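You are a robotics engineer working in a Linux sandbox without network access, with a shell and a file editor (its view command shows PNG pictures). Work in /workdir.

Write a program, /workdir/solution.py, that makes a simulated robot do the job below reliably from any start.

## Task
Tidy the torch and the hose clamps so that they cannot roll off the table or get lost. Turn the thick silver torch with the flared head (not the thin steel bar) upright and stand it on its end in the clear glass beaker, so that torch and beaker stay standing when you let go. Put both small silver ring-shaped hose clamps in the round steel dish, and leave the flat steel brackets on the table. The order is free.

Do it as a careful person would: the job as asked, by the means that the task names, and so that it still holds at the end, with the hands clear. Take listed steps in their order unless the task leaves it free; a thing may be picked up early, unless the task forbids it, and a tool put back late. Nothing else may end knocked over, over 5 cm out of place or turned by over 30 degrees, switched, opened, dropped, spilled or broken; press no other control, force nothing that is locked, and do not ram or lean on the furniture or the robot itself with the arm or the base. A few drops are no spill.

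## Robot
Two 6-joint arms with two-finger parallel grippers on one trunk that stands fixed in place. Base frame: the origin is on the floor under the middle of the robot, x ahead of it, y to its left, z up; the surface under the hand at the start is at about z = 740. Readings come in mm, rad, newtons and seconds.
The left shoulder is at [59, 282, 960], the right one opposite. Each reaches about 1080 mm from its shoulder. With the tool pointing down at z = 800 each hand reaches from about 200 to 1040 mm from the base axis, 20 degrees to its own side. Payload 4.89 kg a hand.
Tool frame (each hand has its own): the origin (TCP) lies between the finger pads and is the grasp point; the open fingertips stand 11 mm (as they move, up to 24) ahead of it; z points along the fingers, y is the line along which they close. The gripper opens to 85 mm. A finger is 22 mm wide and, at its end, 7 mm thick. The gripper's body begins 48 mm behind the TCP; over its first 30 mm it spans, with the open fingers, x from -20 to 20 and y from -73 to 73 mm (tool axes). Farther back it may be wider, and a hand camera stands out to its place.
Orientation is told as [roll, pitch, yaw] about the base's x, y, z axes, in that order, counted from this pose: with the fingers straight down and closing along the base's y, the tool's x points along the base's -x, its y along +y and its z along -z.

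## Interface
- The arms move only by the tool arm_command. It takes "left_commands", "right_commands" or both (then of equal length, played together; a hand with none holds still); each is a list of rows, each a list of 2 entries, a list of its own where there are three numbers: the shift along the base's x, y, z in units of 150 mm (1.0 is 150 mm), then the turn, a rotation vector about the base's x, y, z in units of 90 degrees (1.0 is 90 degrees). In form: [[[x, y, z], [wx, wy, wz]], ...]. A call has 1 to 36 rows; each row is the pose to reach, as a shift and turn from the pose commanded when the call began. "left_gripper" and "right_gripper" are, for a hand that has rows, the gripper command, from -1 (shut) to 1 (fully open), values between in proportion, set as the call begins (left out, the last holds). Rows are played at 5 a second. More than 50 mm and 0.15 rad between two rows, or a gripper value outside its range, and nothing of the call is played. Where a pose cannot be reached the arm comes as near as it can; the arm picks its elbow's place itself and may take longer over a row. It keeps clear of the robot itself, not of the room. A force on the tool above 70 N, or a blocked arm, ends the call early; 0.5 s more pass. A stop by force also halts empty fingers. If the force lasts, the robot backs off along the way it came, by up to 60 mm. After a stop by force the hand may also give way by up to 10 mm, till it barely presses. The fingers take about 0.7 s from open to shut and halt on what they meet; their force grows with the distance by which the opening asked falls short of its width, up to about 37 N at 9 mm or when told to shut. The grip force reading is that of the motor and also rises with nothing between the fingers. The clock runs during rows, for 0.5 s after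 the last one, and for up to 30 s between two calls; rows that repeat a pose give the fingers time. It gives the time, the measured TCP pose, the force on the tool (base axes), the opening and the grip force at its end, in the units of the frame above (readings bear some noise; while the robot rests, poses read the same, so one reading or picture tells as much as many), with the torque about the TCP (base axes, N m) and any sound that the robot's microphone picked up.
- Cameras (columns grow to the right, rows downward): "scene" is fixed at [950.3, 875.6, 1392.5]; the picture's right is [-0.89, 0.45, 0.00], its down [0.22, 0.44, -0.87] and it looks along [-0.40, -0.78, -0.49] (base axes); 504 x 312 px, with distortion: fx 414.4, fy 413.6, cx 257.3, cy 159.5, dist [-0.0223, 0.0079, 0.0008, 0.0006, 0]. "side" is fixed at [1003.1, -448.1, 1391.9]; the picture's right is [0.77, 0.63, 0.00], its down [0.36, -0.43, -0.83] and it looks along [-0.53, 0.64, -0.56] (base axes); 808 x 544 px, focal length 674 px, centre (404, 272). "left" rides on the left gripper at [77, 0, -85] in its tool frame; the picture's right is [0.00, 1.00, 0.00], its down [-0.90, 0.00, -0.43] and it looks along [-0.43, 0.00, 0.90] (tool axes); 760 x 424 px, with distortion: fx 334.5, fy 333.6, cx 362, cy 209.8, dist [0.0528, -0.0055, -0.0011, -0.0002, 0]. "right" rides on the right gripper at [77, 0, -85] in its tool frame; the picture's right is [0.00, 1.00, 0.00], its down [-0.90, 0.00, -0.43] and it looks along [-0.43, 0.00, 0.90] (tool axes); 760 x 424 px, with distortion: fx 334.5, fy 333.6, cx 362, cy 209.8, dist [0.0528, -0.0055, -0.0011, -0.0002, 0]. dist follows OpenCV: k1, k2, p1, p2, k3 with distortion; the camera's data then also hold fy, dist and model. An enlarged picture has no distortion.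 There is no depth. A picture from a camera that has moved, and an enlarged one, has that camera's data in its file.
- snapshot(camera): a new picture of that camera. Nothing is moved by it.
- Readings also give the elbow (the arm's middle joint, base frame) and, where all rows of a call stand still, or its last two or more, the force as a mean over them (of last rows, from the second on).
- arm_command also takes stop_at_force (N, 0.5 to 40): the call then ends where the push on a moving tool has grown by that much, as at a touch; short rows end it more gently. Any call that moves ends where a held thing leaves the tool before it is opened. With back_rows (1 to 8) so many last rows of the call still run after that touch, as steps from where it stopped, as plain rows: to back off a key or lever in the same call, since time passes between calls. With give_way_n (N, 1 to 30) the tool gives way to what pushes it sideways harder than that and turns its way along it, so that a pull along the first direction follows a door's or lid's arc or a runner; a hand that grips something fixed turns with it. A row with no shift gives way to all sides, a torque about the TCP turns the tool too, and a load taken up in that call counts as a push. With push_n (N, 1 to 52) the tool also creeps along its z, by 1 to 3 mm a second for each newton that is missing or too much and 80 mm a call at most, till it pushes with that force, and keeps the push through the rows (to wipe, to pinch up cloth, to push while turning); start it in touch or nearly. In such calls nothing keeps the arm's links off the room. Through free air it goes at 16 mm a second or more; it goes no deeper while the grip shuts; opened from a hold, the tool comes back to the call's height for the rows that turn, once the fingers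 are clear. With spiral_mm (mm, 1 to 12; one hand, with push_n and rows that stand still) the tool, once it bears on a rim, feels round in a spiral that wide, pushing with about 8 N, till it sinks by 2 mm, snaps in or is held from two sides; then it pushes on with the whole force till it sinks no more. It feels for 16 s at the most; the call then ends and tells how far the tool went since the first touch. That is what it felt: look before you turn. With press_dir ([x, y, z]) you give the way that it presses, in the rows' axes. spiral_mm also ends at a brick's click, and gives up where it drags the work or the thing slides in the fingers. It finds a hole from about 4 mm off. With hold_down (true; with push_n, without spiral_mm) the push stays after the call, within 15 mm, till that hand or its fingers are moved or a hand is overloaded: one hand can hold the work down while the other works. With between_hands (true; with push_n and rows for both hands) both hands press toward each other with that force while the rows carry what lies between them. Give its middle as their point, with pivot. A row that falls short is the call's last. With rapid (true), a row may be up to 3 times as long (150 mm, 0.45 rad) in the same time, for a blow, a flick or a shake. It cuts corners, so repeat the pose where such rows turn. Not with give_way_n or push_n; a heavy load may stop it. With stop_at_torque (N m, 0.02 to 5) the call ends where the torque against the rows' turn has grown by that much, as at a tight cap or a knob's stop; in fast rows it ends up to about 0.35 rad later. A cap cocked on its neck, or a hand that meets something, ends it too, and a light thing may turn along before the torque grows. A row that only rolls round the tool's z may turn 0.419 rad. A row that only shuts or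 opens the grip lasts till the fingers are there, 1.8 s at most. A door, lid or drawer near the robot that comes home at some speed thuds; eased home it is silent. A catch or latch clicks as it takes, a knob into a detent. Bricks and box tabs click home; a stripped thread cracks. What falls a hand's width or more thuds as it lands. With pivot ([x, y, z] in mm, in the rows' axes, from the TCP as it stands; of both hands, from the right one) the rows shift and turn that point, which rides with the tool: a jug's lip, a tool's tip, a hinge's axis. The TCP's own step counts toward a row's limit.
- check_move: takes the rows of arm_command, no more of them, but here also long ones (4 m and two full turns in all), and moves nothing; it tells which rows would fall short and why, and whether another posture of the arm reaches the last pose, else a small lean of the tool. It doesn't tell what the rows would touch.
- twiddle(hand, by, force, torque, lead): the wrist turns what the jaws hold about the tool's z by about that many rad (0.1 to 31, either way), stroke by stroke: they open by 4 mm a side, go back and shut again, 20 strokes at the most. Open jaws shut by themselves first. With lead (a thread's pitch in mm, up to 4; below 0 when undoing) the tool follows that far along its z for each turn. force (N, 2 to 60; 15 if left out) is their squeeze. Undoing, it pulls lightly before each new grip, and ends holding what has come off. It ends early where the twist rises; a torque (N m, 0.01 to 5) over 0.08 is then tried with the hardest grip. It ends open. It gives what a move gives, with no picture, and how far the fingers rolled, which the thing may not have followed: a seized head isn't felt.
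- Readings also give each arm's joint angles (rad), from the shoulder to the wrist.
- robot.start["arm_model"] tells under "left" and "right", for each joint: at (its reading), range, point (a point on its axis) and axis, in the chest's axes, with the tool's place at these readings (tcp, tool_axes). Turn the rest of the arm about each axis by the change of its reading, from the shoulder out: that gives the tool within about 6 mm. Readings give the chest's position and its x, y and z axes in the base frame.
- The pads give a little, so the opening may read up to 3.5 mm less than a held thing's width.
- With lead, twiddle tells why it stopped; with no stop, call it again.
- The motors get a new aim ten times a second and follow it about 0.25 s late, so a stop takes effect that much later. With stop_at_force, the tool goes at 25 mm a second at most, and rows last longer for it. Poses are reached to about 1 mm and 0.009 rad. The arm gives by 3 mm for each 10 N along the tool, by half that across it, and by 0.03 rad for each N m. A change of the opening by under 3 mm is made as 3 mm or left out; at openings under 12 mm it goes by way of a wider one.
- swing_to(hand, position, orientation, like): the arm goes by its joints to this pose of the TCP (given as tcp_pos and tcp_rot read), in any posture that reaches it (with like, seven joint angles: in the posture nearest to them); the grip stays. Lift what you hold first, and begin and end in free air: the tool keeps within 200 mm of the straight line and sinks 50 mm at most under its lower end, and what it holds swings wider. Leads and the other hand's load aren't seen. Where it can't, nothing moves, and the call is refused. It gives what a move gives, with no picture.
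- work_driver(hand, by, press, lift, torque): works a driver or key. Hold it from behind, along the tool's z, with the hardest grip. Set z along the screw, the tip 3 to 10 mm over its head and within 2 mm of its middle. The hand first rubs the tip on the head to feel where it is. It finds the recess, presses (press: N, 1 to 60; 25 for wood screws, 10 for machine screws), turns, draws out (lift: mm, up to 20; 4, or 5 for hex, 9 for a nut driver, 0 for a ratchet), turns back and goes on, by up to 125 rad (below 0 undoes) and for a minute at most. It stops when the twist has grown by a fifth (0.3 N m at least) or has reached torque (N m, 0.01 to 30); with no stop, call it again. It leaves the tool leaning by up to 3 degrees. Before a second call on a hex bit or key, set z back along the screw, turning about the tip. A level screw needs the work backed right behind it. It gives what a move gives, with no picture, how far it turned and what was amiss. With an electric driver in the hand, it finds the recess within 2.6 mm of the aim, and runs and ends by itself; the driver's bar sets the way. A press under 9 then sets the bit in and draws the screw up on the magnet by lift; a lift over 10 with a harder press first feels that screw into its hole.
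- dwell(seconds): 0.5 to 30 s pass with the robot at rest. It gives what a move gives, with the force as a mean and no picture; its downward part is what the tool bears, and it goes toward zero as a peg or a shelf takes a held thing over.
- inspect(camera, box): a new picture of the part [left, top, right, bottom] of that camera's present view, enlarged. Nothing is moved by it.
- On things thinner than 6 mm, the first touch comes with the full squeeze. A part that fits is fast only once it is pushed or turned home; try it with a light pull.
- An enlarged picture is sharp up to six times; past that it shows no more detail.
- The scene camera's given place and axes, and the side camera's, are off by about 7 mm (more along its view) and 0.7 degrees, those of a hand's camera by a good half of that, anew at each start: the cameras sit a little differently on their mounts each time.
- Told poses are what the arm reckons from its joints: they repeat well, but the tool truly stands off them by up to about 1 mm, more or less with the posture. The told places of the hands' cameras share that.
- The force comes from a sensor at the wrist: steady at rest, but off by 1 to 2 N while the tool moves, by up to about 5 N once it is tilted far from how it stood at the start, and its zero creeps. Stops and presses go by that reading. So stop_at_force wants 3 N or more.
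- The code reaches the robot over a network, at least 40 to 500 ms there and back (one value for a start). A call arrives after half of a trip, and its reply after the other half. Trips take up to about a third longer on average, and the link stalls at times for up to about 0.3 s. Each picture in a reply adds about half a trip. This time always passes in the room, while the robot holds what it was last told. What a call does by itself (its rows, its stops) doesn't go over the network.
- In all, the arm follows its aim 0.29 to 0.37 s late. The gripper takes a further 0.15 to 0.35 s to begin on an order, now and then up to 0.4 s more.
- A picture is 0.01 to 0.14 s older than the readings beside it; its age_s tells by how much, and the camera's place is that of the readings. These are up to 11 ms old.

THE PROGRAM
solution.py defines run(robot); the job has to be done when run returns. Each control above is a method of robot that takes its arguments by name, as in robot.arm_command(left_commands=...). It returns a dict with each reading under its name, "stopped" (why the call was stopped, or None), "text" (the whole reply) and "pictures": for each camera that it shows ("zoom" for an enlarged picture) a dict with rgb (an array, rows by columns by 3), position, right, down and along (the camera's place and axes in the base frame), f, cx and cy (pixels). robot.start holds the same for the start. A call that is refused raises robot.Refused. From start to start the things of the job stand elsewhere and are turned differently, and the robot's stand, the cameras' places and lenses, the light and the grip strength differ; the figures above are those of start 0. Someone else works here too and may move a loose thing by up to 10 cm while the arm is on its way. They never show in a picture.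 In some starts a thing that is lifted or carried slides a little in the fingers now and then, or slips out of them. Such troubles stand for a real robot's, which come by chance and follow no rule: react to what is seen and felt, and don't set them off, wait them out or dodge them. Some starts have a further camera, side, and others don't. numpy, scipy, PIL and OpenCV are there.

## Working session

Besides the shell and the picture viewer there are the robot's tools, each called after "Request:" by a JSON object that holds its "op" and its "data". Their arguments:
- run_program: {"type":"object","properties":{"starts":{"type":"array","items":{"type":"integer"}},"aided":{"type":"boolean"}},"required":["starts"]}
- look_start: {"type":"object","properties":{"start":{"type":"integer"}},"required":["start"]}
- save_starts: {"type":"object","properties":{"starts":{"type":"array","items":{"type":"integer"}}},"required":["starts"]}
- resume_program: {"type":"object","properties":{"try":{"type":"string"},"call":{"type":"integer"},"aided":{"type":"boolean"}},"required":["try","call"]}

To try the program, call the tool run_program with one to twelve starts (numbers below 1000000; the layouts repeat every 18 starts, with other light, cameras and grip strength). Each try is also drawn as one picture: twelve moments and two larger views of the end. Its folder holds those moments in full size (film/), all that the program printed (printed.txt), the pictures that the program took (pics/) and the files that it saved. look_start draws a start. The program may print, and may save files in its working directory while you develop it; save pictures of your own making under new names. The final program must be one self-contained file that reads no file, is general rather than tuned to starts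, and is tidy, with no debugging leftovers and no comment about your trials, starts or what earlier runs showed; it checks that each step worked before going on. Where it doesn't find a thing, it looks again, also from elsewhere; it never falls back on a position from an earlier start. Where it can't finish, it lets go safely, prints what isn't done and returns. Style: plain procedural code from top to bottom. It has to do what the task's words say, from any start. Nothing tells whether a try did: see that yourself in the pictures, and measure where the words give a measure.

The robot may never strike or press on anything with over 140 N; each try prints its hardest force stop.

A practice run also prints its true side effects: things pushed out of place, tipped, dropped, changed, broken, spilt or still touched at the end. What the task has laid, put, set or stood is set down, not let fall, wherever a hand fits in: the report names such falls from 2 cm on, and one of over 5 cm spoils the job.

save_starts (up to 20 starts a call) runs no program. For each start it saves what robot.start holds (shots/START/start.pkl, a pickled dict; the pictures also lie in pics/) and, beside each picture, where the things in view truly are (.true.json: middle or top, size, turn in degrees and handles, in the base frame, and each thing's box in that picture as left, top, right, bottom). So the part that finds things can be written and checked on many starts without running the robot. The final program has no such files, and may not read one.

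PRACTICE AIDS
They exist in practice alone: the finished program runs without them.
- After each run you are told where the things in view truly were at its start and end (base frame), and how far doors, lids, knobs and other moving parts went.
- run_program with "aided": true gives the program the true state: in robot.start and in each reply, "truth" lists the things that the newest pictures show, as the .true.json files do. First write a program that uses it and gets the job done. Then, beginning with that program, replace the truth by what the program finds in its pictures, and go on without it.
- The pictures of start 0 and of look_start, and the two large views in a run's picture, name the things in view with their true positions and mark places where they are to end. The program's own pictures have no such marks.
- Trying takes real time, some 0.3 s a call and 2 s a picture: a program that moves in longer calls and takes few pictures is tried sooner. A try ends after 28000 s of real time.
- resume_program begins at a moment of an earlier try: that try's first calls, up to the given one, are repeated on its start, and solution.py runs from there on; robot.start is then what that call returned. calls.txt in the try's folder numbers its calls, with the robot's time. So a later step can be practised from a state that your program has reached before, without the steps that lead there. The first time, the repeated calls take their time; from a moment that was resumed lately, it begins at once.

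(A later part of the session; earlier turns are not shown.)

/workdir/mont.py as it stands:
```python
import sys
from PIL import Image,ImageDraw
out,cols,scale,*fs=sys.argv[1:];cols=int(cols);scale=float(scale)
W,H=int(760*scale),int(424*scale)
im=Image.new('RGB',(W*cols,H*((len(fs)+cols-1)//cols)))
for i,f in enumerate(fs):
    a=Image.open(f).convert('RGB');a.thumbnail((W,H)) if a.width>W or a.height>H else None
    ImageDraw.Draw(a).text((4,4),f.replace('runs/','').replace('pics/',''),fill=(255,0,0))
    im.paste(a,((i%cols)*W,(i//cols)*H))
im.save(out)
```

```bash
cd /workdir && cat src/circles.py src/fit.py src/search.py
```

```text
# ---------------------------------------------------------------- guessing where things are

def edge_field(rgb, faint):
    """Edges as complex numbers: twice their direction, and a size that levels off above faint."""
    logs = cv2.GaussianBlur(np.log(rgb.astype(np.float32) + 12), (0, 0), 0.8)
    slopes = (cv2.Sobel(logs, -1, 0, 1) + 1j * cv2.Sobel(logs, -1, 1, 0)) / 8
    squares = (slopes ** 2).mean(-1)
    return squares / (abs(squares) + faint ** 2)


def circle_scores(field, radius):
    """For each cell, how well edges run along the circle of this radius (in cells) around it; 1 at best."""
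    reach = int(radius + 4)
    rows, columns = np.mgrid[-reach:reach + 1, -reach:reach + 1]
    weight = np.exp(-0.5 * ((np.hypot(rows, columns) - radius) / 0.9) ** 2)
    pattern = weight * np.exp(-2j * np.arctan2(columns, rows)) / weight.sum()
    return signal.fftconvolve(field, pattern.astype(np.complex64), "same").real


def footprint(shot, height):
    """Corners of the part of the work area that the picture may show on a level plane."""
    rows, columns = shot["rgb"].shape[:2]
    corners = cast(shot, [[0, 0], [columns, 0], [0, rows], [columns, rows]], height)[:, :2]
    return np.maximum(corners.min(0), AREA[0]), np.minimum(corners.max(0), AREA[1])


def peaks_in(scores, least, apart):
    cells = np.argwhere((scores > least) & (scores == ndimage.maximum_filter(scores, apart)))
    return sorted(map(tuple, cells), key=lambda cell: -scores[cell])[:8]


def round_guesses(shot, kind):
    """Scores and places of level circles like the rim of this kind of thing."""
    radius, height, cell = RIMS[kind]
    low, high = footprint(shot, height)
    view, inside = top_view(shot, height, low, high, cell)
    scores = circle_scores(edge_field(view, 0.025) * inside, radius / cell)
    if kind == "clamp":
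        scores *= cv2.blur(against_wood(shot, view)[0], (int(radius / cell),) * 2) > 0.25
    peaks = peaks_in(scores, 0.35, int(radius / cell))
    return [(scores[at], np.r_[low + cell * np.array(at), height, 0]) for at in peaks]


def torch_guesses(shot):
    """Scores, places and directions of long strips of steel."""
    low, high = footprint(shot, TABLE + 20)
    view, inside = top_view(shot, TABLE + 20, low, high, 2.0)
    light, warm = against_wood(shot, view)
    busy = cv2.blur(abs(edge_field(view, 0.04)), (5, 5))
    steel = np.clip(1.3 - 1.3 * warm, 0, 1) * (light > 0.45) * np.minimum(2.5 * busy, 1) * inside
    no_wood = ((warm < 0.5) | (light < 0.4)) * 0.8 * inside
    x, y = 2.0 * np.mgrid[-45:46, -45:46]
    yaws, scores = np.arange(0, np.pi, np.pi / 24), []
    for yaw in yaws:
        along, across = abs(x * np.cos(yaw) + y * np.sin(yaw)), abs(y * np.cos(yaw) - x * np.sin(yaw))
        core, flanks = (along < 80) & (across < 10), (along < 80) & (across > 20) & (across < 32)
        scores.append(signal.fftconvolve(steel, core / core.sum(), "same")
                      - signal.fftconvolve(no_wood, flanks / flanks.sum(), "same"))
    best, turn = np.max(scores, 0), np.argmax(scores, 0)
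    peaks = peaks_in(best, 0.4, 45)
    return [(best[at], np.r_[low + 2.0 * np.array(at), TABLE + 20, yaws[turn[at]]]) for at in peaks]


def guesses_in(shot, kind):
    low, high = footprint(shot, TABLE + 100)
    if (high - low).min() < 40:
        return []
    return torch_guesses(shot) if kind == "torch" else round_guesses(shot, kind)


# ---------------------------------------------------------------- fitting outlines to a picture

def edge_support(shot, field, curves):
    """For curves of points in space, how well the picture's edges run along each piece; 1 at best."""
    pixels = project(shot, curves)
    steps = np.diff(pixels, axis=-2)
    middles = pixels[..., 1:, :] - steps / 2
    seen = ndimage.map_coordinates(field, [middles[..., 1], middles[..., 0]], order=1)
    return (seen * np.exp(-2j * np.arctan2(-steps[..., 1], steps[..., 0]))).real


def best_fit(shot, outline, start, spread, pull=0.0):
    """The values near start for which outline(values) lies best on the picture's edges, and their score."""
    sharp = edge_field(shot["rgb"], 0.015)
    dice = np.random.default_rng(0)
    start, spread = np.array(start, float), np.array(spread, float)
    tries = start + spread * dice.uniform(-1, 1, (1500, len(start)))
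    for blur in (3.0, 2.5, 2.0, 1.5, 1.2, 1.0, 1.0):
        field = ndimage.gaussian_filter(sharp, blur)
        scores = np.mean([edge_support(shot, field, curves).mean((1, 2)) for curves in outline(tries)], axis=0)
        order = np.argsort(pull * (((tries - start) / spread) ** 2).sum(1) - scores)
        best, score = tries[order[0]], scores[order[0]]
        elite = tries[order[:25]]
        mixes = elite[dice.integers(25, size=(3, 400))]
        tries = np.r_[elite, mixes[0] + 0.4 * (mixes[1] - mixes[2]) + spread * dice.normal(0, 0.015 * blur, mixes[0].shape)]
    return best, score


def torch_outline(shot, faces, alongs):
    """The two sides and the crosswise lines of torches, each given by its head's face and its way to the tail."""
    to_camera = shot["place"] - faces
    level = (to_camera * alongs).sum(1, keepdims=True)
    front = to_camera - level * alongs
    distance = np.linalg.norm(front, axis=1, keepdims=True)
    front /= distance
    frames = np.stack([alongs, front, np.cross(alongs, front)], 1)

    def on_surface(stations, angles):
        radii = np.interp(stations, *TORCH_SHAPE)
        local = np.stack(np.broadcast_arrays(stations, radii * np.cos(angles), radii * np.sin(angles)), -1)
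        return faces[:, None, None] + local @ frames[:, None]

    stations = np.linspace(3, 162, 54)
    radii = np.interp(stations, *TORCH_SHAPE)
    graze = np.arccos(np.clip((radii + np.gradient(radii, stations) * (level - stations)) / distance, -1, 1))
    sides = on_surface(stations, np.stack([graze, -graze], 1))
    lines = on_surface(TORCH_LINES[:, None], np.linspace(-1.3, 1.3, 12)[None, None, :])
    return sides, lines


def lying(values):
    """Face and way to the tail of torches that lie with their middle at x, y and their head towards yaw."""
    x, y, yaw = np.transpose(values)
    along = -np.stack([np.cos(yaw), np.sin(yaw), 0 * yaw + TORCH_SLOPE], -1)
    return np.stack([x, y, 0 * x + TABLE + 19], -1) - TORCH_LENGTH / 2 * along, along


def in_hand(tcp, frame, values):
    """Face and way to the tail of held torches.

    Each is upright when the tool's pitch is lean; its face is then ahead, aside and drop from the TCP.
    """
    lean, ahead, aside, drop = np.transpose(values)
    upright = frame @ np.swapaxes(axes(np.c_[np.zeros((len(lean), 4)), lean]), 1, 2)
    return tcp + np.einsum("nij,jn->ni", upright, [ahead, aside, -drop]), upright[:, :, 2]


def fit_rims(shot, rims, guess, spread):
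    """The common centre of level circles (radius, height), and its score over their part in the picture."""
    def outline(centres):
        return [curves for radius, height in rims for curves in rim_outline(centres, radius, height)]

    centre, score = best_fit(shot, outline, guess[:2], [spread, spread])
    pixels = project(shot, outline(centre[None]))
    shown = ((pixels > 0) & (pixels < shot["rgb"].shape[1::-1])).all(-1).mean()
    return centre, score / max(shown, 0.6)


def rim_outline(centres, radius, height):
    rim = radius * np.array([heading(angle) for angle in np.linspace(0, 2 * np.pi, 73)])
    return [np.c_[centres, np.full(len(centres), height)][:, None, None] + rim]


def housing_of(shot, centre):
    """The direction of a clamp's screw housing, which shows as a knot of edges beside the band, and its score."""
    view, inside = top_view(shot, centre[2] - 3, centre[:2] - 36, centre[:2] + 36, 0.3)
    busy = abs(edge_field(view, 0.05)) * inside
    x, y = 0.3 * np.mgrid[:len(busy), :busy.shape[1]] - 36
    angles, scores = np.radians(np.arange(0, 360, 4)), []
    for angle in angles:
        out, aside = x * np.cos(angle) + y * np.sin(angle), y * np.cos(angle) - x * np.sin(angle)
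        scores.append(busy[(abs(out - 25) < 3.5) & (abs(aside) < 12)].mean())
    return angles[np.argmax(scores)], max(scores)


def measure_clamp(shot, guess):
    centre, score = fit_rims(shot, [(RIMS["clamp"][0], guess[2])], guess, 8)
    centre = np.r_[centre, guess[2]]
    direction, housing = housing_of(shot, centre)
    around = top_view(shot, centre[2], centre[:2] - 21, centre[:2] + 21, 1.0)[0]
    light = np.median(against_wood(shot, around)[0])
    DBG("clamp", centre, direction, "rim", score, "housing", housing, "light", light)
    shiny = light > 0.3 or guess[2] > DISH_FLOOR + 6
    return np.r_[centre, direction] if score > 0.55 and housing > 0.35 and shiny else None


def measure_dish(shot, guess):
    radius, height, _ = RIMS["dish"]
    centre, score = fit_rims(shot, [(radius, height), (70, height), (62.5, DISH_FLOOR + 1)], guess, 16)
    DBG("dish", centre, score)
    return np.r_[centre, height, 0] if score > 0.35 else None


def measure_beaker(shot, guess, least=0.55):
    radius, height, _ = RIMS["beaker"]
    centre, score = fit_rims(shot, [(radius, height)], guess, 10)
    DBG("beaker", centre, score)
    return np.r_[centre, height, 0] if score > least else None


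def measure_torch(shot, guess):
    """The lying torch near the guess, with its head either way round."""
    along = heading(guess[3])
    steps = np.array([along, np.cross(UP, along), UP])
    fits = []
    for yaw in (guess[3], guess[3] + np.pi):
        start = np.r_[guess[:2], yaw]
        change, score = best_fit(shot, lambda tries: torch_outline(shot, *lying(start + tries @ steps)),
                                 [0, 0, 0], [34, 8, 0.16])
        fits.append((score, *(start + change @ steps)))
    score, x, y, yaw = max(fits)
    DBG("torch", fits)
    return np.array([x, y, guess[2], wrap(yaw)]) if score > max(0.3, min(fits)[0] + 0.08) else None


# How much of the picture is enlarged to measure each kind of thing, and how it is measured.
MEASURES = {"clamp": (42, measure_clamp), "clamp in dish": (42, measure_clamp), "dish": (100, measure_dish),
            "beaker": (60, measure_beaker), "torch": (125, measure_torch)}


# ---------------------------------------------------------------- looking for things

def map_table(shots):
    """Note the table's outline and the dark things on it: where no picture shows anything bright."""
    cell, lit, wood = 4.0, False, False
    for shot in shots:
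        view, inside = top_view(shot, TABLE + 30, *AREA, cell)
        light, warm = against_wood(shot, view)
        lit = lit | (inside & (light > np.where(warm > 0.45, 0.42, 0.8)))
        view, inside = top_view(shot, TABLE, *AREA, cell)
        light, warm = against_wood(shot, view)
        wood = wood | ndimage.binary_opening(inside & (light > 0.6) & (warm > 0.6), np.ones((5, 5)))
    top = np.zeros(wood.shape, np.uint8)
    cv2.fillConvexPoly(top, cv2.convexHull(cv2.findNonZero(wood.astype(np.uint8))), 1)
    dark = ndimage.binary_opening(~lit & ndimage.binary_erosion(top, iterations=6), np.ones((4, 4)))
    DBG_map = cv2.imwrite("map.png", (top * 100 + dark * 155).astype(np.uint8))

    def distance_to(cells):
        away = cell * ndimage.distance_transform_edt(~cells)
        return lambda xy: ndimage.map_coordinates(away, np.moveaxis(xy - AREA[0], -1, 0) / cell, order=1, mode="nearest")

    clutter["dark things"] = (distance_to(dark), TABLE + 58)
    places["from edge"] = distance_to(top == 0)


def survey(robot):
    """Look the table over with both hands: set the cameras right, map it and collect hints."""
    shots = []
    for hand, side in SIDE.items():
        park(robot, OTHER[hand])
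        middle, near = np.array([540, 330 * side, TABLE]), []
        for yaw, pitch, distance in ((0, 0.25, 500), (1.4, 0, 380), (0, -0.15, 330), (-1.4, 0, 380)):
            go(robot, hand, view_pose(hand, middle, yaw * side, pitch, distance), 85)
            near.append(take_picture(robot, hand))
        cameras[hand]["fix"] = mount_error(near, middle)
        shots += [mounted(shot, cameras[hand]["fix"]) for shot in near]
        for y, yaw in ((430, 0.3), (170, -0.3)):
            go(robot, hand, view_pose(hand, [900, y * side, TABLE], yaw * side, -0.1, 380))
            shots.append(take_picture(robot, hand))
    map_table(shots)
    for kind in ("clamp", "dish", "beaker", "torch"):
        guesses = [guess for shot in shots for guess in guesses_in(shot, kind)]
        votes = [sum(score ** 4 for score, other in guesses if np.linalg.norm(other[:2] - guess[:2]) < 12)
                 for _, guess in guesses]
        hints[kind] = []
        for _, guess in (guesses[n] for n in np.argsort(votes)[::-1]):
            if all(np.linalg.norm(guess[:2] - hint[:2]) > 50 for hint in hints[kind]):
                hints[kind].append(guess)
        hints[kind] = hints[kind][:4]
        DBG("hints", kind, hints[kind], sorted(votes)[::-1][:8])
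    for kind in ("dish", "beaker"):
        if hints[kind]:
            note(kind, hints[kind][0])


def note(kind, thing):
    places[kind] = thing
    if kind in ("dish", "beaker"):
        radius, height, _ = RIMS[kind]
        obstacles[kind] = round_obstacle(thing, radius + 4, height + 1)


def confirm(robot, hand, kind, guess):
    """Measure a thing from where the hand is; None if it is not at the guess."""
    half, measure = MEASURES[kind]
    thing = measure(take_picture(robot, hand, guess, half), guess)
    if thing is not None:
        note(kind, thing)
    return thing


def glance(robot, hand, kind, spot, half=150):
    """The things of this kind that show round a spot from where the hand is, one by one."""
    guesses = guesses_in(take_picture(robot, hand, spot, half), kind)
    DBG("glance", kind, guesses)
    if kind.startswith("clamp") and "dish" in places:
        guesses = [(score, guess) for score, guess in guesses
                   if (np.linalg.norm(guess[:2] - places["dish"][:2]) < 60) == (kind == "clamp in dish")]
    for _, guess in guesses[:5 if kind.startswith("clamp") else 2]:
        thing = confirm(robot, hand, kind, guess)
        if thing is not None:
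            yield thing


def look_at(robot, spot, yaw=0.0, distance=330):
    """Bring a camera over the spot; gives the hand that carries it, or None."""
    busy = [hand for hand in SIDE if loads[hand]]
    for hand in busy or sorted(SIDE, key=lambda hand: np.linalg.norm(here(hand)[:2] - spot[:2]) - SIDE[hand] * spot[1]):
        for pitch, turn in itertools.product((0.15, -0.1, -0.35), (0, -0.6, 0.6)):
            pose = view_pose(hand, spot, yaw + turn, pitch, distance)
            pose[2] = max(pose[2], 985 if busy else 0)
            if margin_of(hand, pose) > 0.05:
                park(robot, OTHER[hand])
                if go(robot, hand, pose, 85):
                    return hand
                if busy and not holding(hand):
                    return None
    return None


def find(robot, kind, ignore=()):
    """Search where the thing was seen last, then at the hints, then all over; gives it or None."""
    views = []
    if kind in places:
        views += [(places[kind][:2] + shift, yaw) for shift, yaw in (((0, 0), 0), ((60, 70), 1.1), ((-60, -70), -1.1))]
    views += [(hint[:2], 0) for hint in hints[kind]]
    views += [((x, y * side), 0.3 * side) for side in SIDE.values() for y in (170, 570) for x in (420, 640, 860)]
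    was_busy = any(loads.values())
    for place, yaw in views:
        spot = np.r_[place, RIMS[kind][1] if kind in RIMS else TABLE + 20]
        hand = look_at(robot, spot, yaw)
        if was_busy and not any(holding(hand) for hand in SIDE):
            return None
        for thing in glance(robot, hand, kind, spot, 190 if kind in ("dish", "torch") else 150) if hand else ():
            if all(np.linalg.norm(thing[:2] - other[:2]) > 10 for other in ignore):
                return thing
    return None


def hands_for(*things):
    """Both hands, the one on the side of these things first."""
    return sorted(SIDE, key=lambda hand: -SIDE[hand] * sum(thing[1] for thing in things))
```

```bash
cd /workdir && ls runs runs/006_start114; awk '$1+0>170' runs/006_start114/dbg.txt | cut -c1-260 | head -90; cat pic.py off.py
```

```text
runs:
002_start0
003_start0
003_start2
004_start1
004_start2
004_start3
004_start4
004_start5
004_start6
005_start1
005_start2
005_start4
006_start108
006_start109
006_start110
006_start111
006_start112
006_start113
006_start114
006_start115
006_start116

runs/006_start114:
calls.txt
dbg.txt
film
film.png
map.png
pics
printed.txt
solution.py
170.2   mv left [460.8, 68.8, 880.0, 1.05, -0.0] [460.1, 68.8, 880.5] F [-0.7, -0.3, -0.1] o 51.9  
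170.2 go left [440.25, 90.86, 1002.35, 0.0, 0.15] 3
174.4   mv left [440.25, 90.86, 1002.35, 0.0, 0.15] [440.0, 90.6, 1002.0] F [0.0, -0.6, -0.3] o 84.7  
174.4   pic 34 left [473.0, 89.0, 782.0] 
174.4 glance dish [[0.6800000071525574, [474.2, 90.21, 782.0, 0.0]]]
174.4   pic 35 left [474.0, 90.0, 782.0, 0.0] 
174.4 dish [473.11, 89.81] 0.76
174.4 go left [463.82, 91.09, 925.79, 0.0, 0.15] 3
176.6   mv left [463.82, 91.09, 925.79, 0.0, 0.15] [464.4, 91.4, 925.7] F [-0.8, 0.1, 0.0] o 84.7  
176.6   pic 36 left [473.0, 90.0, 782.0, 0.0] 
176.6 glance clamp in dish [[0.7400000095367432, [494.26, 113.72, 766.0, 0.0]], [0.6899999976158142, [460.66, 68.72, 766.0, 0.0]], [0.46000000834465027, [483.46, 104.72, 766.0, 0.0]]]
176.6   pic 37 left [494.0, 114.0, 766.0, 0.0] 
176.6 clamp [494.39, 113.57, 766.0] 4.4 rim 0.9 housing 0.6299999952316284 light 0.72
176.6   pic 38 left [461.0, 69.0, 766.0, 0.0] 
176.6 clamp [460.62, 68.54, 766.0] 4.05 rim 0.84 housing 0.6399999856948853 light 0.76
176.6   pic 39 left [483.0, 105.0, 766.0, 0.0] 
176.6 clamp [489.94, 111.38, 766.0] 4.47 rim 0.54 housing 0.4099999964237213 light 1.06
176.6 IN DISH [[494.39, 113.57, 766.0, 4.4], [460.62, 68.54, 766.0, 4.05]]
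176.6 go left [430.0, 470.0, 1090.0, 0.0, 0.0] 3
181.9   mv left [430.0, 470.0, 1090.0, 0.0, 0.0] [429.8, 469.7, 1090.0] F [0.0, 0.2, 0.0] o 84.7  
181.9 go right [702.24, -265.55, 1055.34, 0.0, 0.15] 2
185.0   mv right [702.24, -265.55, 1055.34, 0.0, 0.15] [701.8, -265.4, 1054.7] F [-0.1, -0.1, -0.6] o 85.3  
185.0   pic 40 right [734.0, -266.0, 835.0] 
185.0 glance beaker [[0.5699999928474426, [777.73, -291.76, 835.0, 0.0]], [0.38999998569488525, [844.93, -357.76, 835.0, 0.0]]]
185.0   pic 41 right [778.0, -292.0, 835.0, 0.0] 
185.0 beaker [775.67, -296.4] 0.55
185.0   pic 42 right [845.0, -358.0, 835.0, 0.0] 
185.0 beaker [844.2, -355.52] 0.32
185.0 go right [779.03, -224.2, 1055.34, 1.1, 0.15] 2
188.5   mv right [779.03, -224.2, 1055.34, 1.1, 0.15] [779.0, -224.5, 1055.9] F [-0.1, -0.7, -1.2] o 85.3  
188.5   pic 43 right [794.0, -196.0, 835.0] 
188.5 glance beaker [[0.550000011920929, [804.05, -295.85, 835.0, 0.0]]]
188.5   pic 44 right [804.0, -296.0, 835.0, 0.0] 
188.5 beaker [803.21, -296.96] 0.51
188.5 go right [660.16, -307.59, 1055.34, -1.1, 0.15] 2
193.6   mv right [660.16, -307.59, 1055.34, -1.1, 0.15] [660.7, -307.6, 1055.6] F [0.6, -0.5, -0.5] o 85.3  
193.6   pic 45 right [674.0, -336.0, 835.0] 
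193.6 glance beaker [[0.5699999928474426, [777.61, -290.74, 835.0, 0.0]], [0.3799999952316284, [844.81, -396.34, 835.0, 0.0]], [0.36000001430511475, [477.61, -593.14, 835.0, 0.0]]]
193.6   pic 46 right [778.0, -291.0, 835.0, 0.0] 
193.6 beaker [773.97, -293.1] 0.54
193.6   pic 47 right [845.0, -396.0, 835.0, 0.0] 
193.6 beaker [846.04, -397.05] 0.39
193.6 go right [702.24, -265.55, 1055.34, 0.0, 0.15] 2
197.2   mv right [702.24, -265.55, 1055.34, 0.0, 0.15] [701.8, -265.5, 1055.0] F [0.2, -0.5, -0.9] o 85.3  
197.2   pic 48 right [734.0, -266.0, 835.0] 
197.2 glance beaker [[0.5699999928474426, [777.27, -292.55, 835.0, 0.0]], [0.3799999952316284, [844.47, -356.15, 835.0, 0.0]]]
197.2   pic 49 right [777.0, -293.0, 835.0, 0.0] 
197.2 beaker [775.11, -296.33] 0.55
197.2 go right [542.28, -165.37, 980.34, 0.0, 0.15] 2
199.9   mv right [542.28, -165.37, 980.34, 0.0, 0.15] [542.3, -165.0, 980.1] F [0.9, 0.5, -0.9] o 85.3  
199.9   pic 50 right [574.0, -166.0, 760.0] 
199.9 glance torch [[0.95, [579.22, -169.76, 760.0, 2.62]], [0.6, [497.22, -53.76, 760.0, 0.0]]]
199.9   pic 51 right [579.0, -170.0, 760.0, 3.0] 
199.9 torch [[0.23, 546.92, -149.57, 2.58], [0.5, 571.81, -165.41, 5.71]]
199.9 torch grip right [536.6, -142.52, 766.49, 2.57, 0.79] True 45.38
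199.9 check every row is in reach
199.9 go right [536.6, -142.52, 846.49, 2.57, 0.79] 3
204.5   mv right [538.67, -150.69, 980.1, 1.63, 0.56] [539.2, -150.8, 980.7] F [-0.8, -0.9, -0.4] o 52.5  
208.4   mv right [536.6, -142.52, 846.49, 2.57, 0.79] [536.0, -142.7, 845.9] F [-0.8, 0.1, 1.0] o 51.9  
208.4   pic 52 right [572.0, -165.0, 760.0, -1.0] 
208.4 torch [[0.5, 572.33, -164.78, -0.58], [0.21, 549.36, -150.84, 2.48]]
209.8   mv right [537.15, -141.85, 826.49, 2.56, 0.79] [536.9, -141.8, 826.6] F [-0.5, 0.0, 0.1] o 51.9  
213.7   mv right [537.15, -141.85, 766.49, 2.56, 0.79] [538.0, -141.9, 766.4] F [-1.3, -0.2, 0.4] o 51.9  
216.3   mv right [538.0, -141.9, 766.4, 2.56, 0.79] [538.0, -141.9, 766.4] F [-1.2, -0.3, 0.4] o 29.9  
219.2   mv right [538.0, -141.9, 880.0, 2.56, 0.79] [537.8, -141.9, 880.5] F [-0.9, -0.1, -2.8] o 29.9  
219.2   pic 53 right [594.0, -180.0, 875.0] 
219.2 hold [-48.58, 10.63, 0.43, 124.63] 0.44 [0.16, 0.44, 0.43, 0.44, 0.35, 0.35, 0.21, 0.15, 0.24]
219.2 check every row is in reach
224.5   mv right [599.53, -231.03, 979.63, 2.32, 0.24] [599.3, -231.3, 979.8] F [0.3, 1.0, -2.7] o 29.9  
227.9   mv right [723.0, -409.3, 979.63, 1.83, -0.85] [722.8, -409.1, 979.1] F [0.6, 1.4, -4.2] o 29.9  
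227.9   pic 54 right [720.0, -399.0, 912.0] 
227.9 hold [-45.14, 10.98, 0.52, 126.93] 0.51 [0.21, 0.34, 0.51, 0.51, 0.45, 0.32, 0.24, 0.28, 0.17]
227.9   pic 55 right [775.0, -296.0, 835.0, 0.0] 
227.9 beaker [765.41, -311.25] 0.11
227.9   pic 56 right [775.0, -296.0, 835.0, 0.0] 
227.9 glance beaker [[0.49000000953674316, [804.8, 223.63, 835.0, 0.0]], [0.47999998927116394, [870.8, 410.83, 835.0, 0.0]], [0.46000000834465027, [936.8, 308.83, 835.0, 0.0]], [0.44999998807907104, [579.2, -166.37, 835.0, 0.0]], [0.4099999964237213, [800.0, 2
227.9   pic 57 right [805.0, 224.0, 835.0, 0.0] 
227.9 beaker [805.44, 226.65] 0.54
227.9   pic 58 right [871.0, 411.0, 835.0, 0.0] 
227.9 beaker [867.63, 397.42] 0.64
227.9   pic 59 right [718.0, -395.0, 911.0] 
227.9 hold [-45.22, 11.01, 0.55, 126.54] 0.5 [0.24, 0.5, 0.5, 0.49, 0.33, 0.26, 0.23, 0.16, 0.17]
227.9 go right [537.15, -141.85, 836.49, 2.56, 0.79] 3
236.1   mv right [588.72, -216.09, 979.1, 2.36, 0.33] [589.0, -215.7, 979.0] F [0.4, 0.0, -2.5] o 29.9  
239.7   mv right [537.15, -141.85, 836.49, 2.56, 0.79] [536.8, -141.7, 836.7] F [-1.4, 0.3, -1.9] o 29.9  
243.4   mv right [536.8, -141.7, 781.49, 2.57, 0.79] [537.3, -141.8, 780.8] F [-1.0, -0.4, -2.4] o 29.9  
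245.5   mv right [536.8, -141.7, 756.49, 2.57, 0.79] [536.6, -142.0, 769.8] F [-0.8, -0.4, -1.7] o 29.9 stopped in row 8 (right hand): the force on the tool changed by as much as was asked; the  
247.9   mv right [536.6, -142.2, 770.1, 2.57, 0.79] [536.6, -142.2, 770.1] F [-2.0, -0.6, 0.0] o 52.5  
250.9   mv right [536.6, -142.2, 900.0, 2.57, 0.79] [536.5, -141.8, 900.0] F [-1.0, 0.0, -0.2] o 52.5  
250.9 go right [430.0, -470.0, 1090.0, 0.0, 0.0] 3
import sys,glob,os,subprocess
d=sys.argv[1];fs=sorted(glob.glob(f'runs/{d}/pics/*_zoom.png'),key=lambda f:int(os.path.basename(f).split('_')[0]))
subprocess.run(['python','mont.py','v/a.png',sys.argv[2],sys.argv[3]]+[fs[int(n)-1] if n.isdigit() else f'runs/{d}/{n}' for n in sys.argv[4:]])
import json,glob,os,re,sys,time,numpy as np,cv2
src=''.join(open(f'/workdir/src/{n}.py').read()+'\n' for n in('head','motion','camera','circles','fit','search','job'))
VERB=[0]
def DBG(*a):
    if VERB[0]:print(*[np.round(x,2).tolist() if isinstance(x,(np.ndarray,float,np.floating)) else x for x in a])
exec(src)
def load(d):
    d='/workdir/runs/'+d
    fs=sorted(glob.glob(d+'/pics/*_zoom.png'),key=lambda f:int(os.path.basename(f).split('_')[0]))
    out=[];fix={};last={}
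    for line in open(d+'/dbg.txt'):
        w=line.split()
        if w[1]=='mv':
            g=re.findall(r'\[[^\]]*\]',line);last[w[2]]=(np.array(eval(g[0])),np.array(eval(g[1])))
        if w[1]=='pic':
            f=fs[int(w[2])-1];out.append(dict(n=int(w[2]),t=float(w[0]),hand=w[3],file=f,pose=last.get(w[3]),line=line,after=[]));h=w[3]
        elif w[1]=='mount': fix[h]=np.array(eval(re.findall(r'\[[^\]]*\]',line)[0]))/[1,1,1,57,57,57]
        elif out and w[1] not in('mv','go'):out[-1]['after'].append(line)
    for o in out:o['fix']=fix[o['hand']]
    return out
def shot(o):
    p=json.load(open(o['file'][:-4]+'.json'));p['rgb']=cv2.imread(o['file'])[:,:,::-1].copy()
    return mounted(to_shot(p),o['fix'])
def tool_of(o):
    p=json.load(open(o['file'][:-4]+'.json'));C=np.array([p['right'],p['down'],p['along']]).T
    a=np.arctan2(.4305,.9026);M=np.array([[0,1,0],[-np.cos(a),0,-np.sin(a)],[-np.sin(a),0,np.cos(a)]]).T
    return o['pose'][1],C@M.T
def draw(s,curves):
    im=s['rgb'].copy()
    for cs in curves:
        for c in cs[0]:
            for p in project(s,c): cv2.circle(im,(int(p[0]*16),int(p[1]*16)),14,(255,0,0),-1,cv2.LINE_AA,4)
    return cv2.resize(im,(760,422))
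```

```bash
cd /workdir && awk '$1+0>250' runs/006_start114/dbg.txt | cut -c1-260 | head -120; grep hints runs/006_start114/dbg.txt | cut -c1-400; python pic.py 006_start114 3 0.6 40 41 43 44 45 46 55 56 58
```

```text
250.9   mv right [536.6, -142.2, 900.0, 2.57, 0.79] [536.5, -141.8, 900.0] F [-1.0, 0.0, -0.2] o 52.5  
250.9 go right [430.0, -470.0, 1090.0, 0.0, 0.0] 3
255.1   mv right [497.77, -261.15, 1090.0, 1.63, 0.5] [498.5, -261.3, 1090.5] F [-0.8, -0.9, 0.1] o 85.3  
258.9   mv right [430.0, -470.0, 1090.0, 0.0, 0.0] [429.6, -469.6, 1089.5] F [0.0, 0.3, -0.4] o 85.3  
258.9 go left [835.16, 398.79, 1055.35, 0.0, 0.15] 2
262.3   mv left [835.16, 398.79, 1055.35, 0.0, 0.15] [835.1, 398.6, 1055.7] F [-1.0, 0.4, 0.3] o 84.7  
262.3   pic 60 left [868.0, 397.0, 835.0] 
262.3 glance beaker [[0.36000001430511475, [758.54, 299.9, 835.0, 0.0]]]
262.3   pic 61 left [759.0, 300.0, 835.0, 0.0] 
262.3 beaker [755.05, 293.6] 0.37
262.3 go left [887.42, 391.42, 1040.47, 1.1, -0.1] 2
265.9   mv left [887.42, 391.42, 1040.47, 1.1, -0.1] [887.7, 391.5, 1040.0] F [-1.0, 0.2, 0.6] o 84.7  
265.9   pic 62 left [928.0, 467.0, 835.0] 
265.9 glance beaker [[0.3499999940395355, [732.81, 715.47, 835.0, 0.0]]]
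265.9   pic 63 left [733.0, 715.0, 835.0, 0.0] 
265.9 beaker [725.93, 716.49] 0.29
265.9 go left [794.12, 356.98, 1055.35, -1.1, 0.15] 2
271.0   mv left [794.12, 356.98, 1055.35, -1.1, 0.15] [793.7, 356.8, 1055.6] F [0.1, 0.7, 0.0] o 84.7  
271.0   pic 64 left [808.0, 327.0, 835.0] 
271.0 glance beaker [[0.4300000071525574, [742.07, 266.41, 835.0, 0.0]], [0.3799999952316284, [959.27, 378.01, 835.0, 0.0]], [0.3700000047683716, [762.47, 294.01, 835.0, 0.0]]]
271.0   pic 65 left [742.0, 266.0, 835.0, 0.0] 
271.0 beaker [742.02, 268.07] 0.38
271.0   pic 66 left [959.0, 378.0, 835.0, 0.0] 
271.0 beaker [960.58, 377.77] 0.37
271.0 go left [430.0, 470.0, 1090.0, 0.0, 0.0] 2
274.8   mv left [430.0, 470.0, 1090.0, 0.0, 0.0] [430.6, 470.1, 1089.7] F [-0.7, 0.1, 0.4] o 84.7  
274.8 go right [702.24, -265.55, 1055.34, 0.0, 0.15] 2
277.8   mv right [702.24, -265.55, 1055.34, 0.0, 0.15] [702.1, -266.0, 1054.8] F [-0.2, -1.0, -0.4] o 85.3  
277.8   pic 67 right [734.0, -266.0, 835.0] 
277.8 glance beaker [[0.5600000023841858, [774.48, -296.04, 835.0, 0.0]], [0.36000001430511475, [847.68, -358.44, 835.0, 0.0]]]
277.8   pic 68 right [774.0, -296.0, 835.0, 0.0] 
277.8 beaker [775.41, -296.32] 0.55
277.8   pic 69 right [848.0, -358.0, 835.0, 0.0] 
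277.8 beaker [844.55, -356.85] 0.31
277.8 go right [445.18, -594.96, 1055.34, 0.0, 0.15] 2
281.7   mv right [445.18, -594.96, 1055.34, 0.0, 0.15] [445.6, -595.2, 1055.8] F [0.8, 0.8, -0.3] o 85.3  
281.7   pic 70 right [477.0, -596.0, 835.0] 
281.7 glance beaker [[0.8399999737739563, [475.07, -596.4, 835.0, 0.0]]]
281.7   pic 71 right [475.0, -596.0, 835.0, 0.0] 
281.7 beaker [474.91, -593.72] 0.88
281.7 go right [540.57, -164.15, 980.34, 0.0, 0.15] 2
285.7   mv right [540.57, -164.15, 980.34, 0.0, 0.15] [540.0, -163.8, 979.7] F [-0.1, -0.3, -0.9] o 85.3  
285.7   pic 72 right [572.0, -165.0, 760.0] 
285.7 glance torch [[0.95, [577.96, -170.32, 760.0, 2.62]], [0.61, [495.96, -54.32, 760.0, 0.0]]]
285.7   pic 73 right [578.0, -170.0, 760.0, 3.0] 
285.7 torch [[0.23, 544.99, -149.63, 2.6], [0.5, 569.99, -165.29, 5.71]]
285.7 torch grip right [534.71, -142.5, 766.49, 2.57, 0.79] True 45.38
285.7 check every row is in reach
285.7 go right [534.71, -142.5, 846.49, 2.57, 0.79] 3
290.4   mv right [536.63, -150.25, 979.7, 1.63, 0.55] [537.3, -150.5, 980.8] F [-0.3, -1.1, 0.4] o 52.5  
294.2   mv right [534.71, -142.5, 846.49, 2.57, 0.79] [534.3, -143.0, 845.7] F [-0.8, 0.5, -0.2] o 52.5  
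294.2   pic 74 right [570.0, -165.0, 760.0, -1.0] 
294.2 torch [[0.51, 570.61, -165.31, -0.58], [0.22, 551.67, -154.65, 2.48]]
295.7   mv right [535.38, -142.46, 826.49, 2.57, 0.79] [535.4, -142.0, 826.9] F [-0.9, -0.6, -0.1] o 52.5  
299.5   mv right [535.38, -142.46, 766.49, 2.57, 0.79] [534.8, -142.7, 766.9] F [-1.0, 0.0, 0.6] o 52.5  
302.2   mv right [535.1, -142.3, 766.2, 2.57, 0.79] [535.1, -142.3, 766.2] F [-0.6, 0.0, 0.5] o 29.9  
305.0   mv right [535.1, -142.3, 880.0, 2.57, 0.79] [535.8, -142.5, 880.5] F [-1.0, -0.1, -3.4] o 29.9  
305.0   pic 75 right [593.0, -179.0, 874.0] 
305.0 hold [-48.82, 10.78, 0.48, 125.65] 0.43 [0.18, 0.43, 0.43, 0.43, 0.35, 0.34, 0.21, 0.18, 0.24]
305.0 check every row is in reach
311.2   mv right [521.15, -357.91, 980.65, 2.0, 0.17] [520.6, -358.0, 980.7] F [-0.6, -0.3, -2.2] o 29.9  
315.3   mv right [496.72, -716.91, 980.65, 1.05, -0.85] [496.5, -716.8, 980.1] F [0.8, 1.8, -3.8] o 29.9  
315.3   pic 76 right [502.0, -707.0, 912.0] 
315.3 hold [-47.91, 11.21, -0.25, 128.54] 0.54 [0.24, 0.48, 0.54, 0.54, 0.46, 0.39, 0.28, 0.21, 0.24]
315.3   pic 77 right [475.0, -594.0, 835.0, 0.0] 
315.3 beaker [475.14, -595.03] 0.83
320.2   mv right [469.35, -604.63, 983.54, 1.05, -0.84] [470.4, -604.5, 984.0] F [0.7, 1.0, -3.0] o 29.9  
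320.2   pic 78 right [476.0, -595.0, 913.0] 
320.2 hold [-47.76, 11.53, -0.0, 128.58] 0.51 [0.25, 0.5, 0.51, 0.51, 0.43, 0.4, 0.28, 0.23, 0.28]
322.9   mv right [469.38, -604.83, 977.56, 1.05, -0.83] [469.3, -604.7, 977.2] F [1.1, 1.7, -3.5] o 29.9  
326.8   mv right [469.38, -604.83, 933.56, 1.05, -0.83] [468.6, -604.9, 933.8] F [1.3, 1.4, -3.4] o 29.9  
326.8   pic 79 right [475.0, -595.0, 835.0, 0.0] 
326.8 beaker [474.27, -596.69] 0.6
330.2   mv right [468.6, -604.9, 885.56, 1.05, -0.83] [468.6, -604.5, 885.9] F [0.9, 1.8, -3.4] o 29.9  
332.6   mv right [468.6, -604.9, 854.56, 1.05, -0.83] [468.9, -605.4, 870.9] F [1.3, 0.8, -1.4] o 29.9 stopped in row 9 (right hand): the force on the tool changed by as much as was asked; the  
332.6 touched 870.9 870.56
335.2   mv right [468.9, -605.4, 870.9, 1.05, -0.83] [468.9, -605.4, 870.9] F [0.9, 0.6, -2.1] o 50.5  
338.0   mv right [431.65, -670.49, 915.9, 1.05, -0.83] [431.7, -670.2, 916.2] F [1.6, 1.1, -1.8] o 50.5  
338.0 go right [424.53, -681.52, 924.47, 1.05, -0.65] 3
339.9   mv right [424.53, -681.52, 924.47, 1.05, -0.65] [424.5, -681.2, 924.3] F [1.6, 1.0, -1.6] o 85.3  
339.9   pic 80 right [475.0, -595.0, 835.0, 0.0] 
339.9 beaker [474.32, -595.66] 0.59
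339.9   pic 81 right [475.0, -595.0, 825.0, 0.0] 
339.9 stands 0.56
339.9 go right [430.0, -470.0, 1090.0, 0.0, 0.0] 3
345.0   mv right [430.0, -470.0, 1090.0, 0.0, 0.0] [430.1, -470.3, 1089.6] F [0.5, -0.8, 0.6] o 85.3  
345.0 END 2 True
47.1 hints clamp [[905.63, 244.76, 754.0, 0.0], [876.23, 310.56, 754.0, 0.0], [779.67, 244.59, 754.0, 0.0], [751.61, 286.38, 754.0, 0.0]] [0.9599999785423279, 0.9599999785423279, 0.9599999785423279, 0.9599999785423279, 0.9599999785423279, 0.9599999785423279, 0.8799999952316284, 0.8799999952316284]
47.1 hints dish [[470.52, 91.1, 782.0, 0.0], [710.44, 262.18, 782.0, 0.0], [840.04, 663.03, 782.0, 0.0], [814.44, 258.98, 782.0, 0.0]] [0.5899999737739563, 0.5899999737739563, 0.5899999737739563, 0.5899999737739563, 0.05999999865889549, 0.05000000074505806, 0.03999999910593033, 0.029999999329447746]
47.1 hints beaker [[734.0, -266.18, 835.0, 0.0], [476.94, -595.6, 835.0, 0.0], [787.55, -286.08, 835.0, 0.0], [735.2, -353.57, 835.0, 0.0]] [0.2199999988079071, 0.2199999988079071, 0.1599999964237213, 0.11999999731779099, 0.11999999731779099, 0.10999999940395355, 0.10000000149011612, 0.09000000357627869]
47.1 hints torch [[574.04, -166.0, 760.0, 2.62], [496.04, -56.0, 760.0, 0.0], [808.89, -456.0, 760.0, 1.7], [466.0, 157.79, 760.0, 2.88]] [2.66, 1.94, 1.94, 1.51, 0.89, 0.7, 0.7, 0.34]
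```

View /workdir/v/a.png

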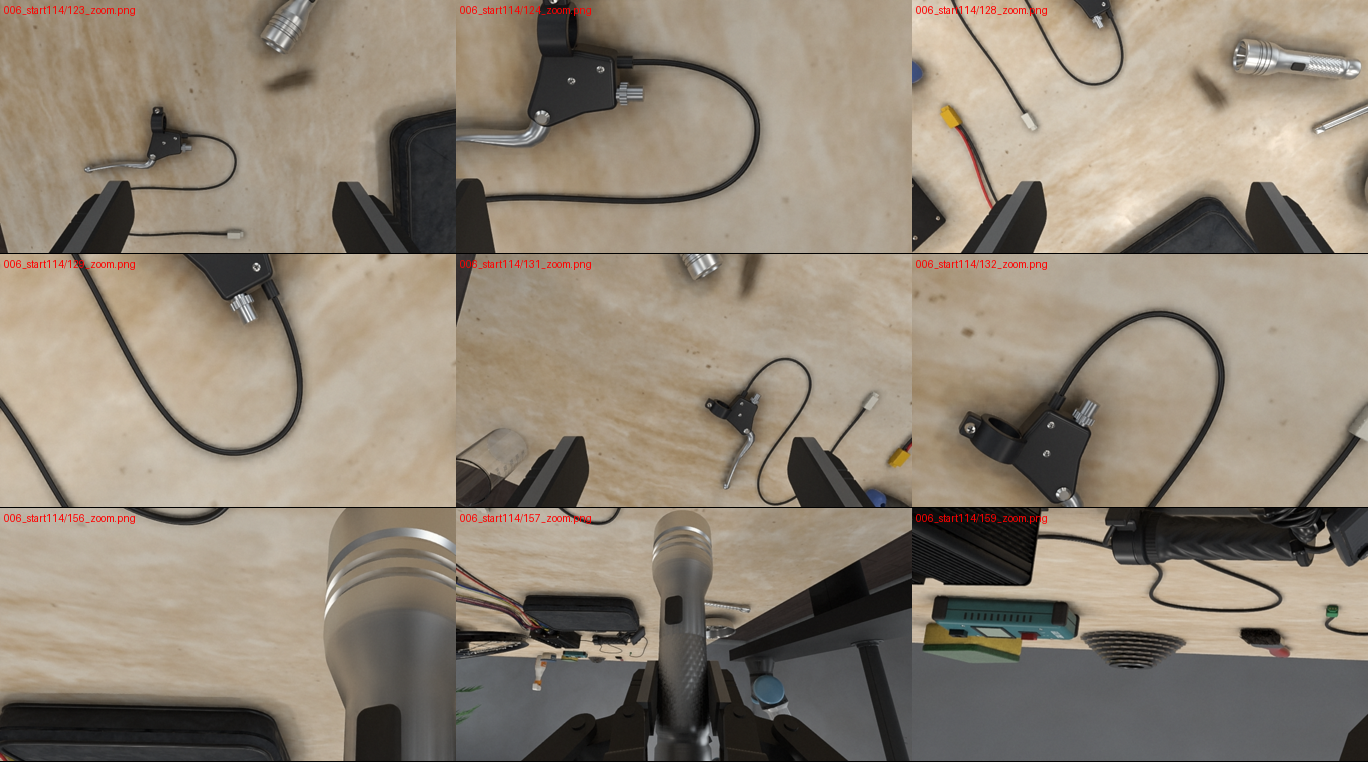

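```bash
cd /workdir && for d in runs/005* runs/006*; do echo -n "$d: "; grep -E '^\S+ beaker ' $d/dbg.txt | awk '{printf "%s%s%s ", $3,$4,$5}' | sed 's/\.[0-9]*,/,/g; s/\.[0-9]*\]/]/g'; echo; grep 'hints beaker' $d/dbg.txt | sed 's/, 835.0, 0.0//g' | sed 's/\(\.[0-9][0-9]\)[0-9]*/\1/g'| cut -c1-220; done; for d in runs/005* runs/006*; do echo -n "$d: "; grep -E '^\S+ dish ' $d/dbg.txt | awk '{printf "%s ", $5}'; echo; done
```

```text
runs/005_start1: [525,-610]0.93 [524,-608]0.83 [523,-611]0.59 [523,-610]0.61 
50.3 hints beaker [[523.38, -605.96], [788.0, -356.53], [737.6, -340.84], [736.4, -426.93]] [0.41, 0.41, 0.18, 0.15, 0.15, 0.14, 0.09, 0.07]
runs/005_start2: [407,-215]0.89 [407,-215]0.88 [408,-215]0.72 [409,-214]0.58 [407,-214]0.63 
50.8 hints beaker [[410.0, -215.46], [789.49, -321.03], [735.2, -305.46], [735.2, -387.41]] [1.28, 1.28, 1.28, 0.17, 0.15, 0.12, 0.12, 0.10]
runs/005_start4: [435,-526]0.91 [435,-525]0.92 [435,-526]0.85 [435,-527]0.56 [435,-526]0.57 
51.3 hints beaker [[436.46, -522.89], [772.4, -341.26], [823.72, -356.82], [774.8, -424.49]] [0.74, 0.74, 0.74, 0.18, 0.17, 0.15, 0.11, 0.10]
runs/006_start108: [590,56]0.86 [590,56]0.86 [590,56]0.85 [589,58]0.84 [590,58]0.59 [589,57]0.69 
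56.7 hints beaker [[591.73, 57.7], [738.8, -336.44], [787.67, -358.65], [737.6, -426.11]] [0.93, 0.93, 0.93, 0.17, 0.15, 0.14, 0.12, 0.09]
runs/006_start109: [520,-610]0.9 [522,-611]0.9 [522,-611]0.82 [521,-613]0.58 [520,-612]0.59 
57.8 hints beaker [[519.79, -612.1], [785.59, -355.82], [732.8, -429.05], [852.01, -486.0]] [0.44, 0.17, 0.15, 0.15, 0.14, 0.09, 0.07, 0.07]
runs/006_start110: [409,-215]0.88 [411,-215]0.88 [411,-215]0.88 [411,-215]0.88 [408,-214]0.76 [409,-215]0.63 [409,-215]0.68 
53.2 hints beaker [[409.17, -215.09], [787.92, -319.62], [736.4, -303.91], [736.4, -393.17]] [1.27, 1.27, 1.27, 0.18, 0.17, 0.12, 0.12, 0.10]
runs/006_start111: [589,-284]0.87 [588,-284]0.88 [589,-283]0.83 [589,-283]0.62 [590,-285]0.69 
48.7 hints beaker [[590.0, -283.3], [736.4, -305.12], [788.17, -321.93], [734.0, -392.5]] [1.90, 1.90, 1.90, 1.90, 0.18, 0.14, 0.12, 0.12]
runs/006_start112: [434,-528]0.91 [433,-527]0.92 [434,-530]0.79 [434,-529]0.55 [434,-529]0.65 
48.5 hints beaker [[436.1, -526.08], [768.8, -341.89], [832.4, -392.29], [768.8, -425.71]] [0.46, 0.46, 0.46, 0.20, 0.18, 0.18, 0.15, 0.15]
runs/006_start113: [612,-237]0.92 [612,-237]0.86 [612,-237]0.59 [611,-235]0.66 
48.7 hints beaker [[615.2, -237.98], [734.0, -264.65], [789.46, -283.8], [735.2, -352.24]] [1.25, 1.25, 1.25, 1.25, 0.20, 0.15, 0.11, 0.10]
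runs/006_start114: [775,-296]0.55 [844,-355]0.32 [803,-296]0.51 [773,-293]0.54 [846,-397]0.39 [775,-296]0.55 [765,-311]0.11 [805,226]0.54 [867,397]0.64 [755,293]0.37 [725,716]0.29 [742,268]0.38 [960,377]0.37 [775,-296]0.55 [844,-356]0.31 [474,-593]0.88 [475,-595]0.83 [474,-596]0.6 [474,-595]0.59 
47.1 hints beaker [[734.0, -266.18], [476.94, -595.6], [787.55, -286.08], [735.2, -353.57]] [0.21, 0.21, 0.15, 0.11, 0.11, 0.10, 0.10, 0.09]
runs/006_start115: [542,-60]0.88 [544,-60]0.78 [543,-59]0.54 [543,-59]0.6 
50.1 hints beaker [[543.93, -59.39], [698.0, -265.89], [815.31, -371.87], [695.6, -361.36]] [0.87, 0.87, 0.87, 0.15, 0.10, 0.10, 0.09, 0.07]
runs/006_start116: [525,-304]0.86 [525,-305]0.84 [525,-304]0.55 [524,-303]0.63 
58.3 hints beaker [[525.2, -305.63], [732.8, -302.03], [786.79, -320.31], [731.6, -390.67]] [1.45, 1.45, 1.45, 1.45, 0.18, 0.17, 0.12, 0.12]
runs/005_start1: 0.74 0.6 0.41 0.74 0.56 0.56 0.75 
runs/005_start2: 0.75 0.58 0.37 0.74 0.58 0.59 0.76 
runs/005_start4: 0.76 0.57 0.46 0.75 0.67 0.5 0.76 
runs/006_start108: 0.77 0.68 0.55 0.77 0.61 0.57 0.77 
runs/006_start109: 0.76 0.67 0.54 0.75 0.54 0.57 0.75 
runs/006_start110: 0.75 0.68 0.5 0.74 0.58 0.57 0.76 
runs/006_start111: 0.79 0.69 0.56 0.77 0.58 0.58 0.77 
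runs/006_start112: 0.72 0.68 0.5 0.73 0.8 0.55 0.74 
runs/006_start113: 0.72 0.68 0.52 0.72 0.56 0.56 0.73 
runs/006_start114: 0.74 0.72 0.54 0.75 0.57 0.59 0.76 
runs/006_start115: 0.75 0.68 0.59 0.76 0.55 0.56 0.76 
runs/006_start116: 0.75 0.68 0.54 0.74 0.58 0.61 0.76 
```

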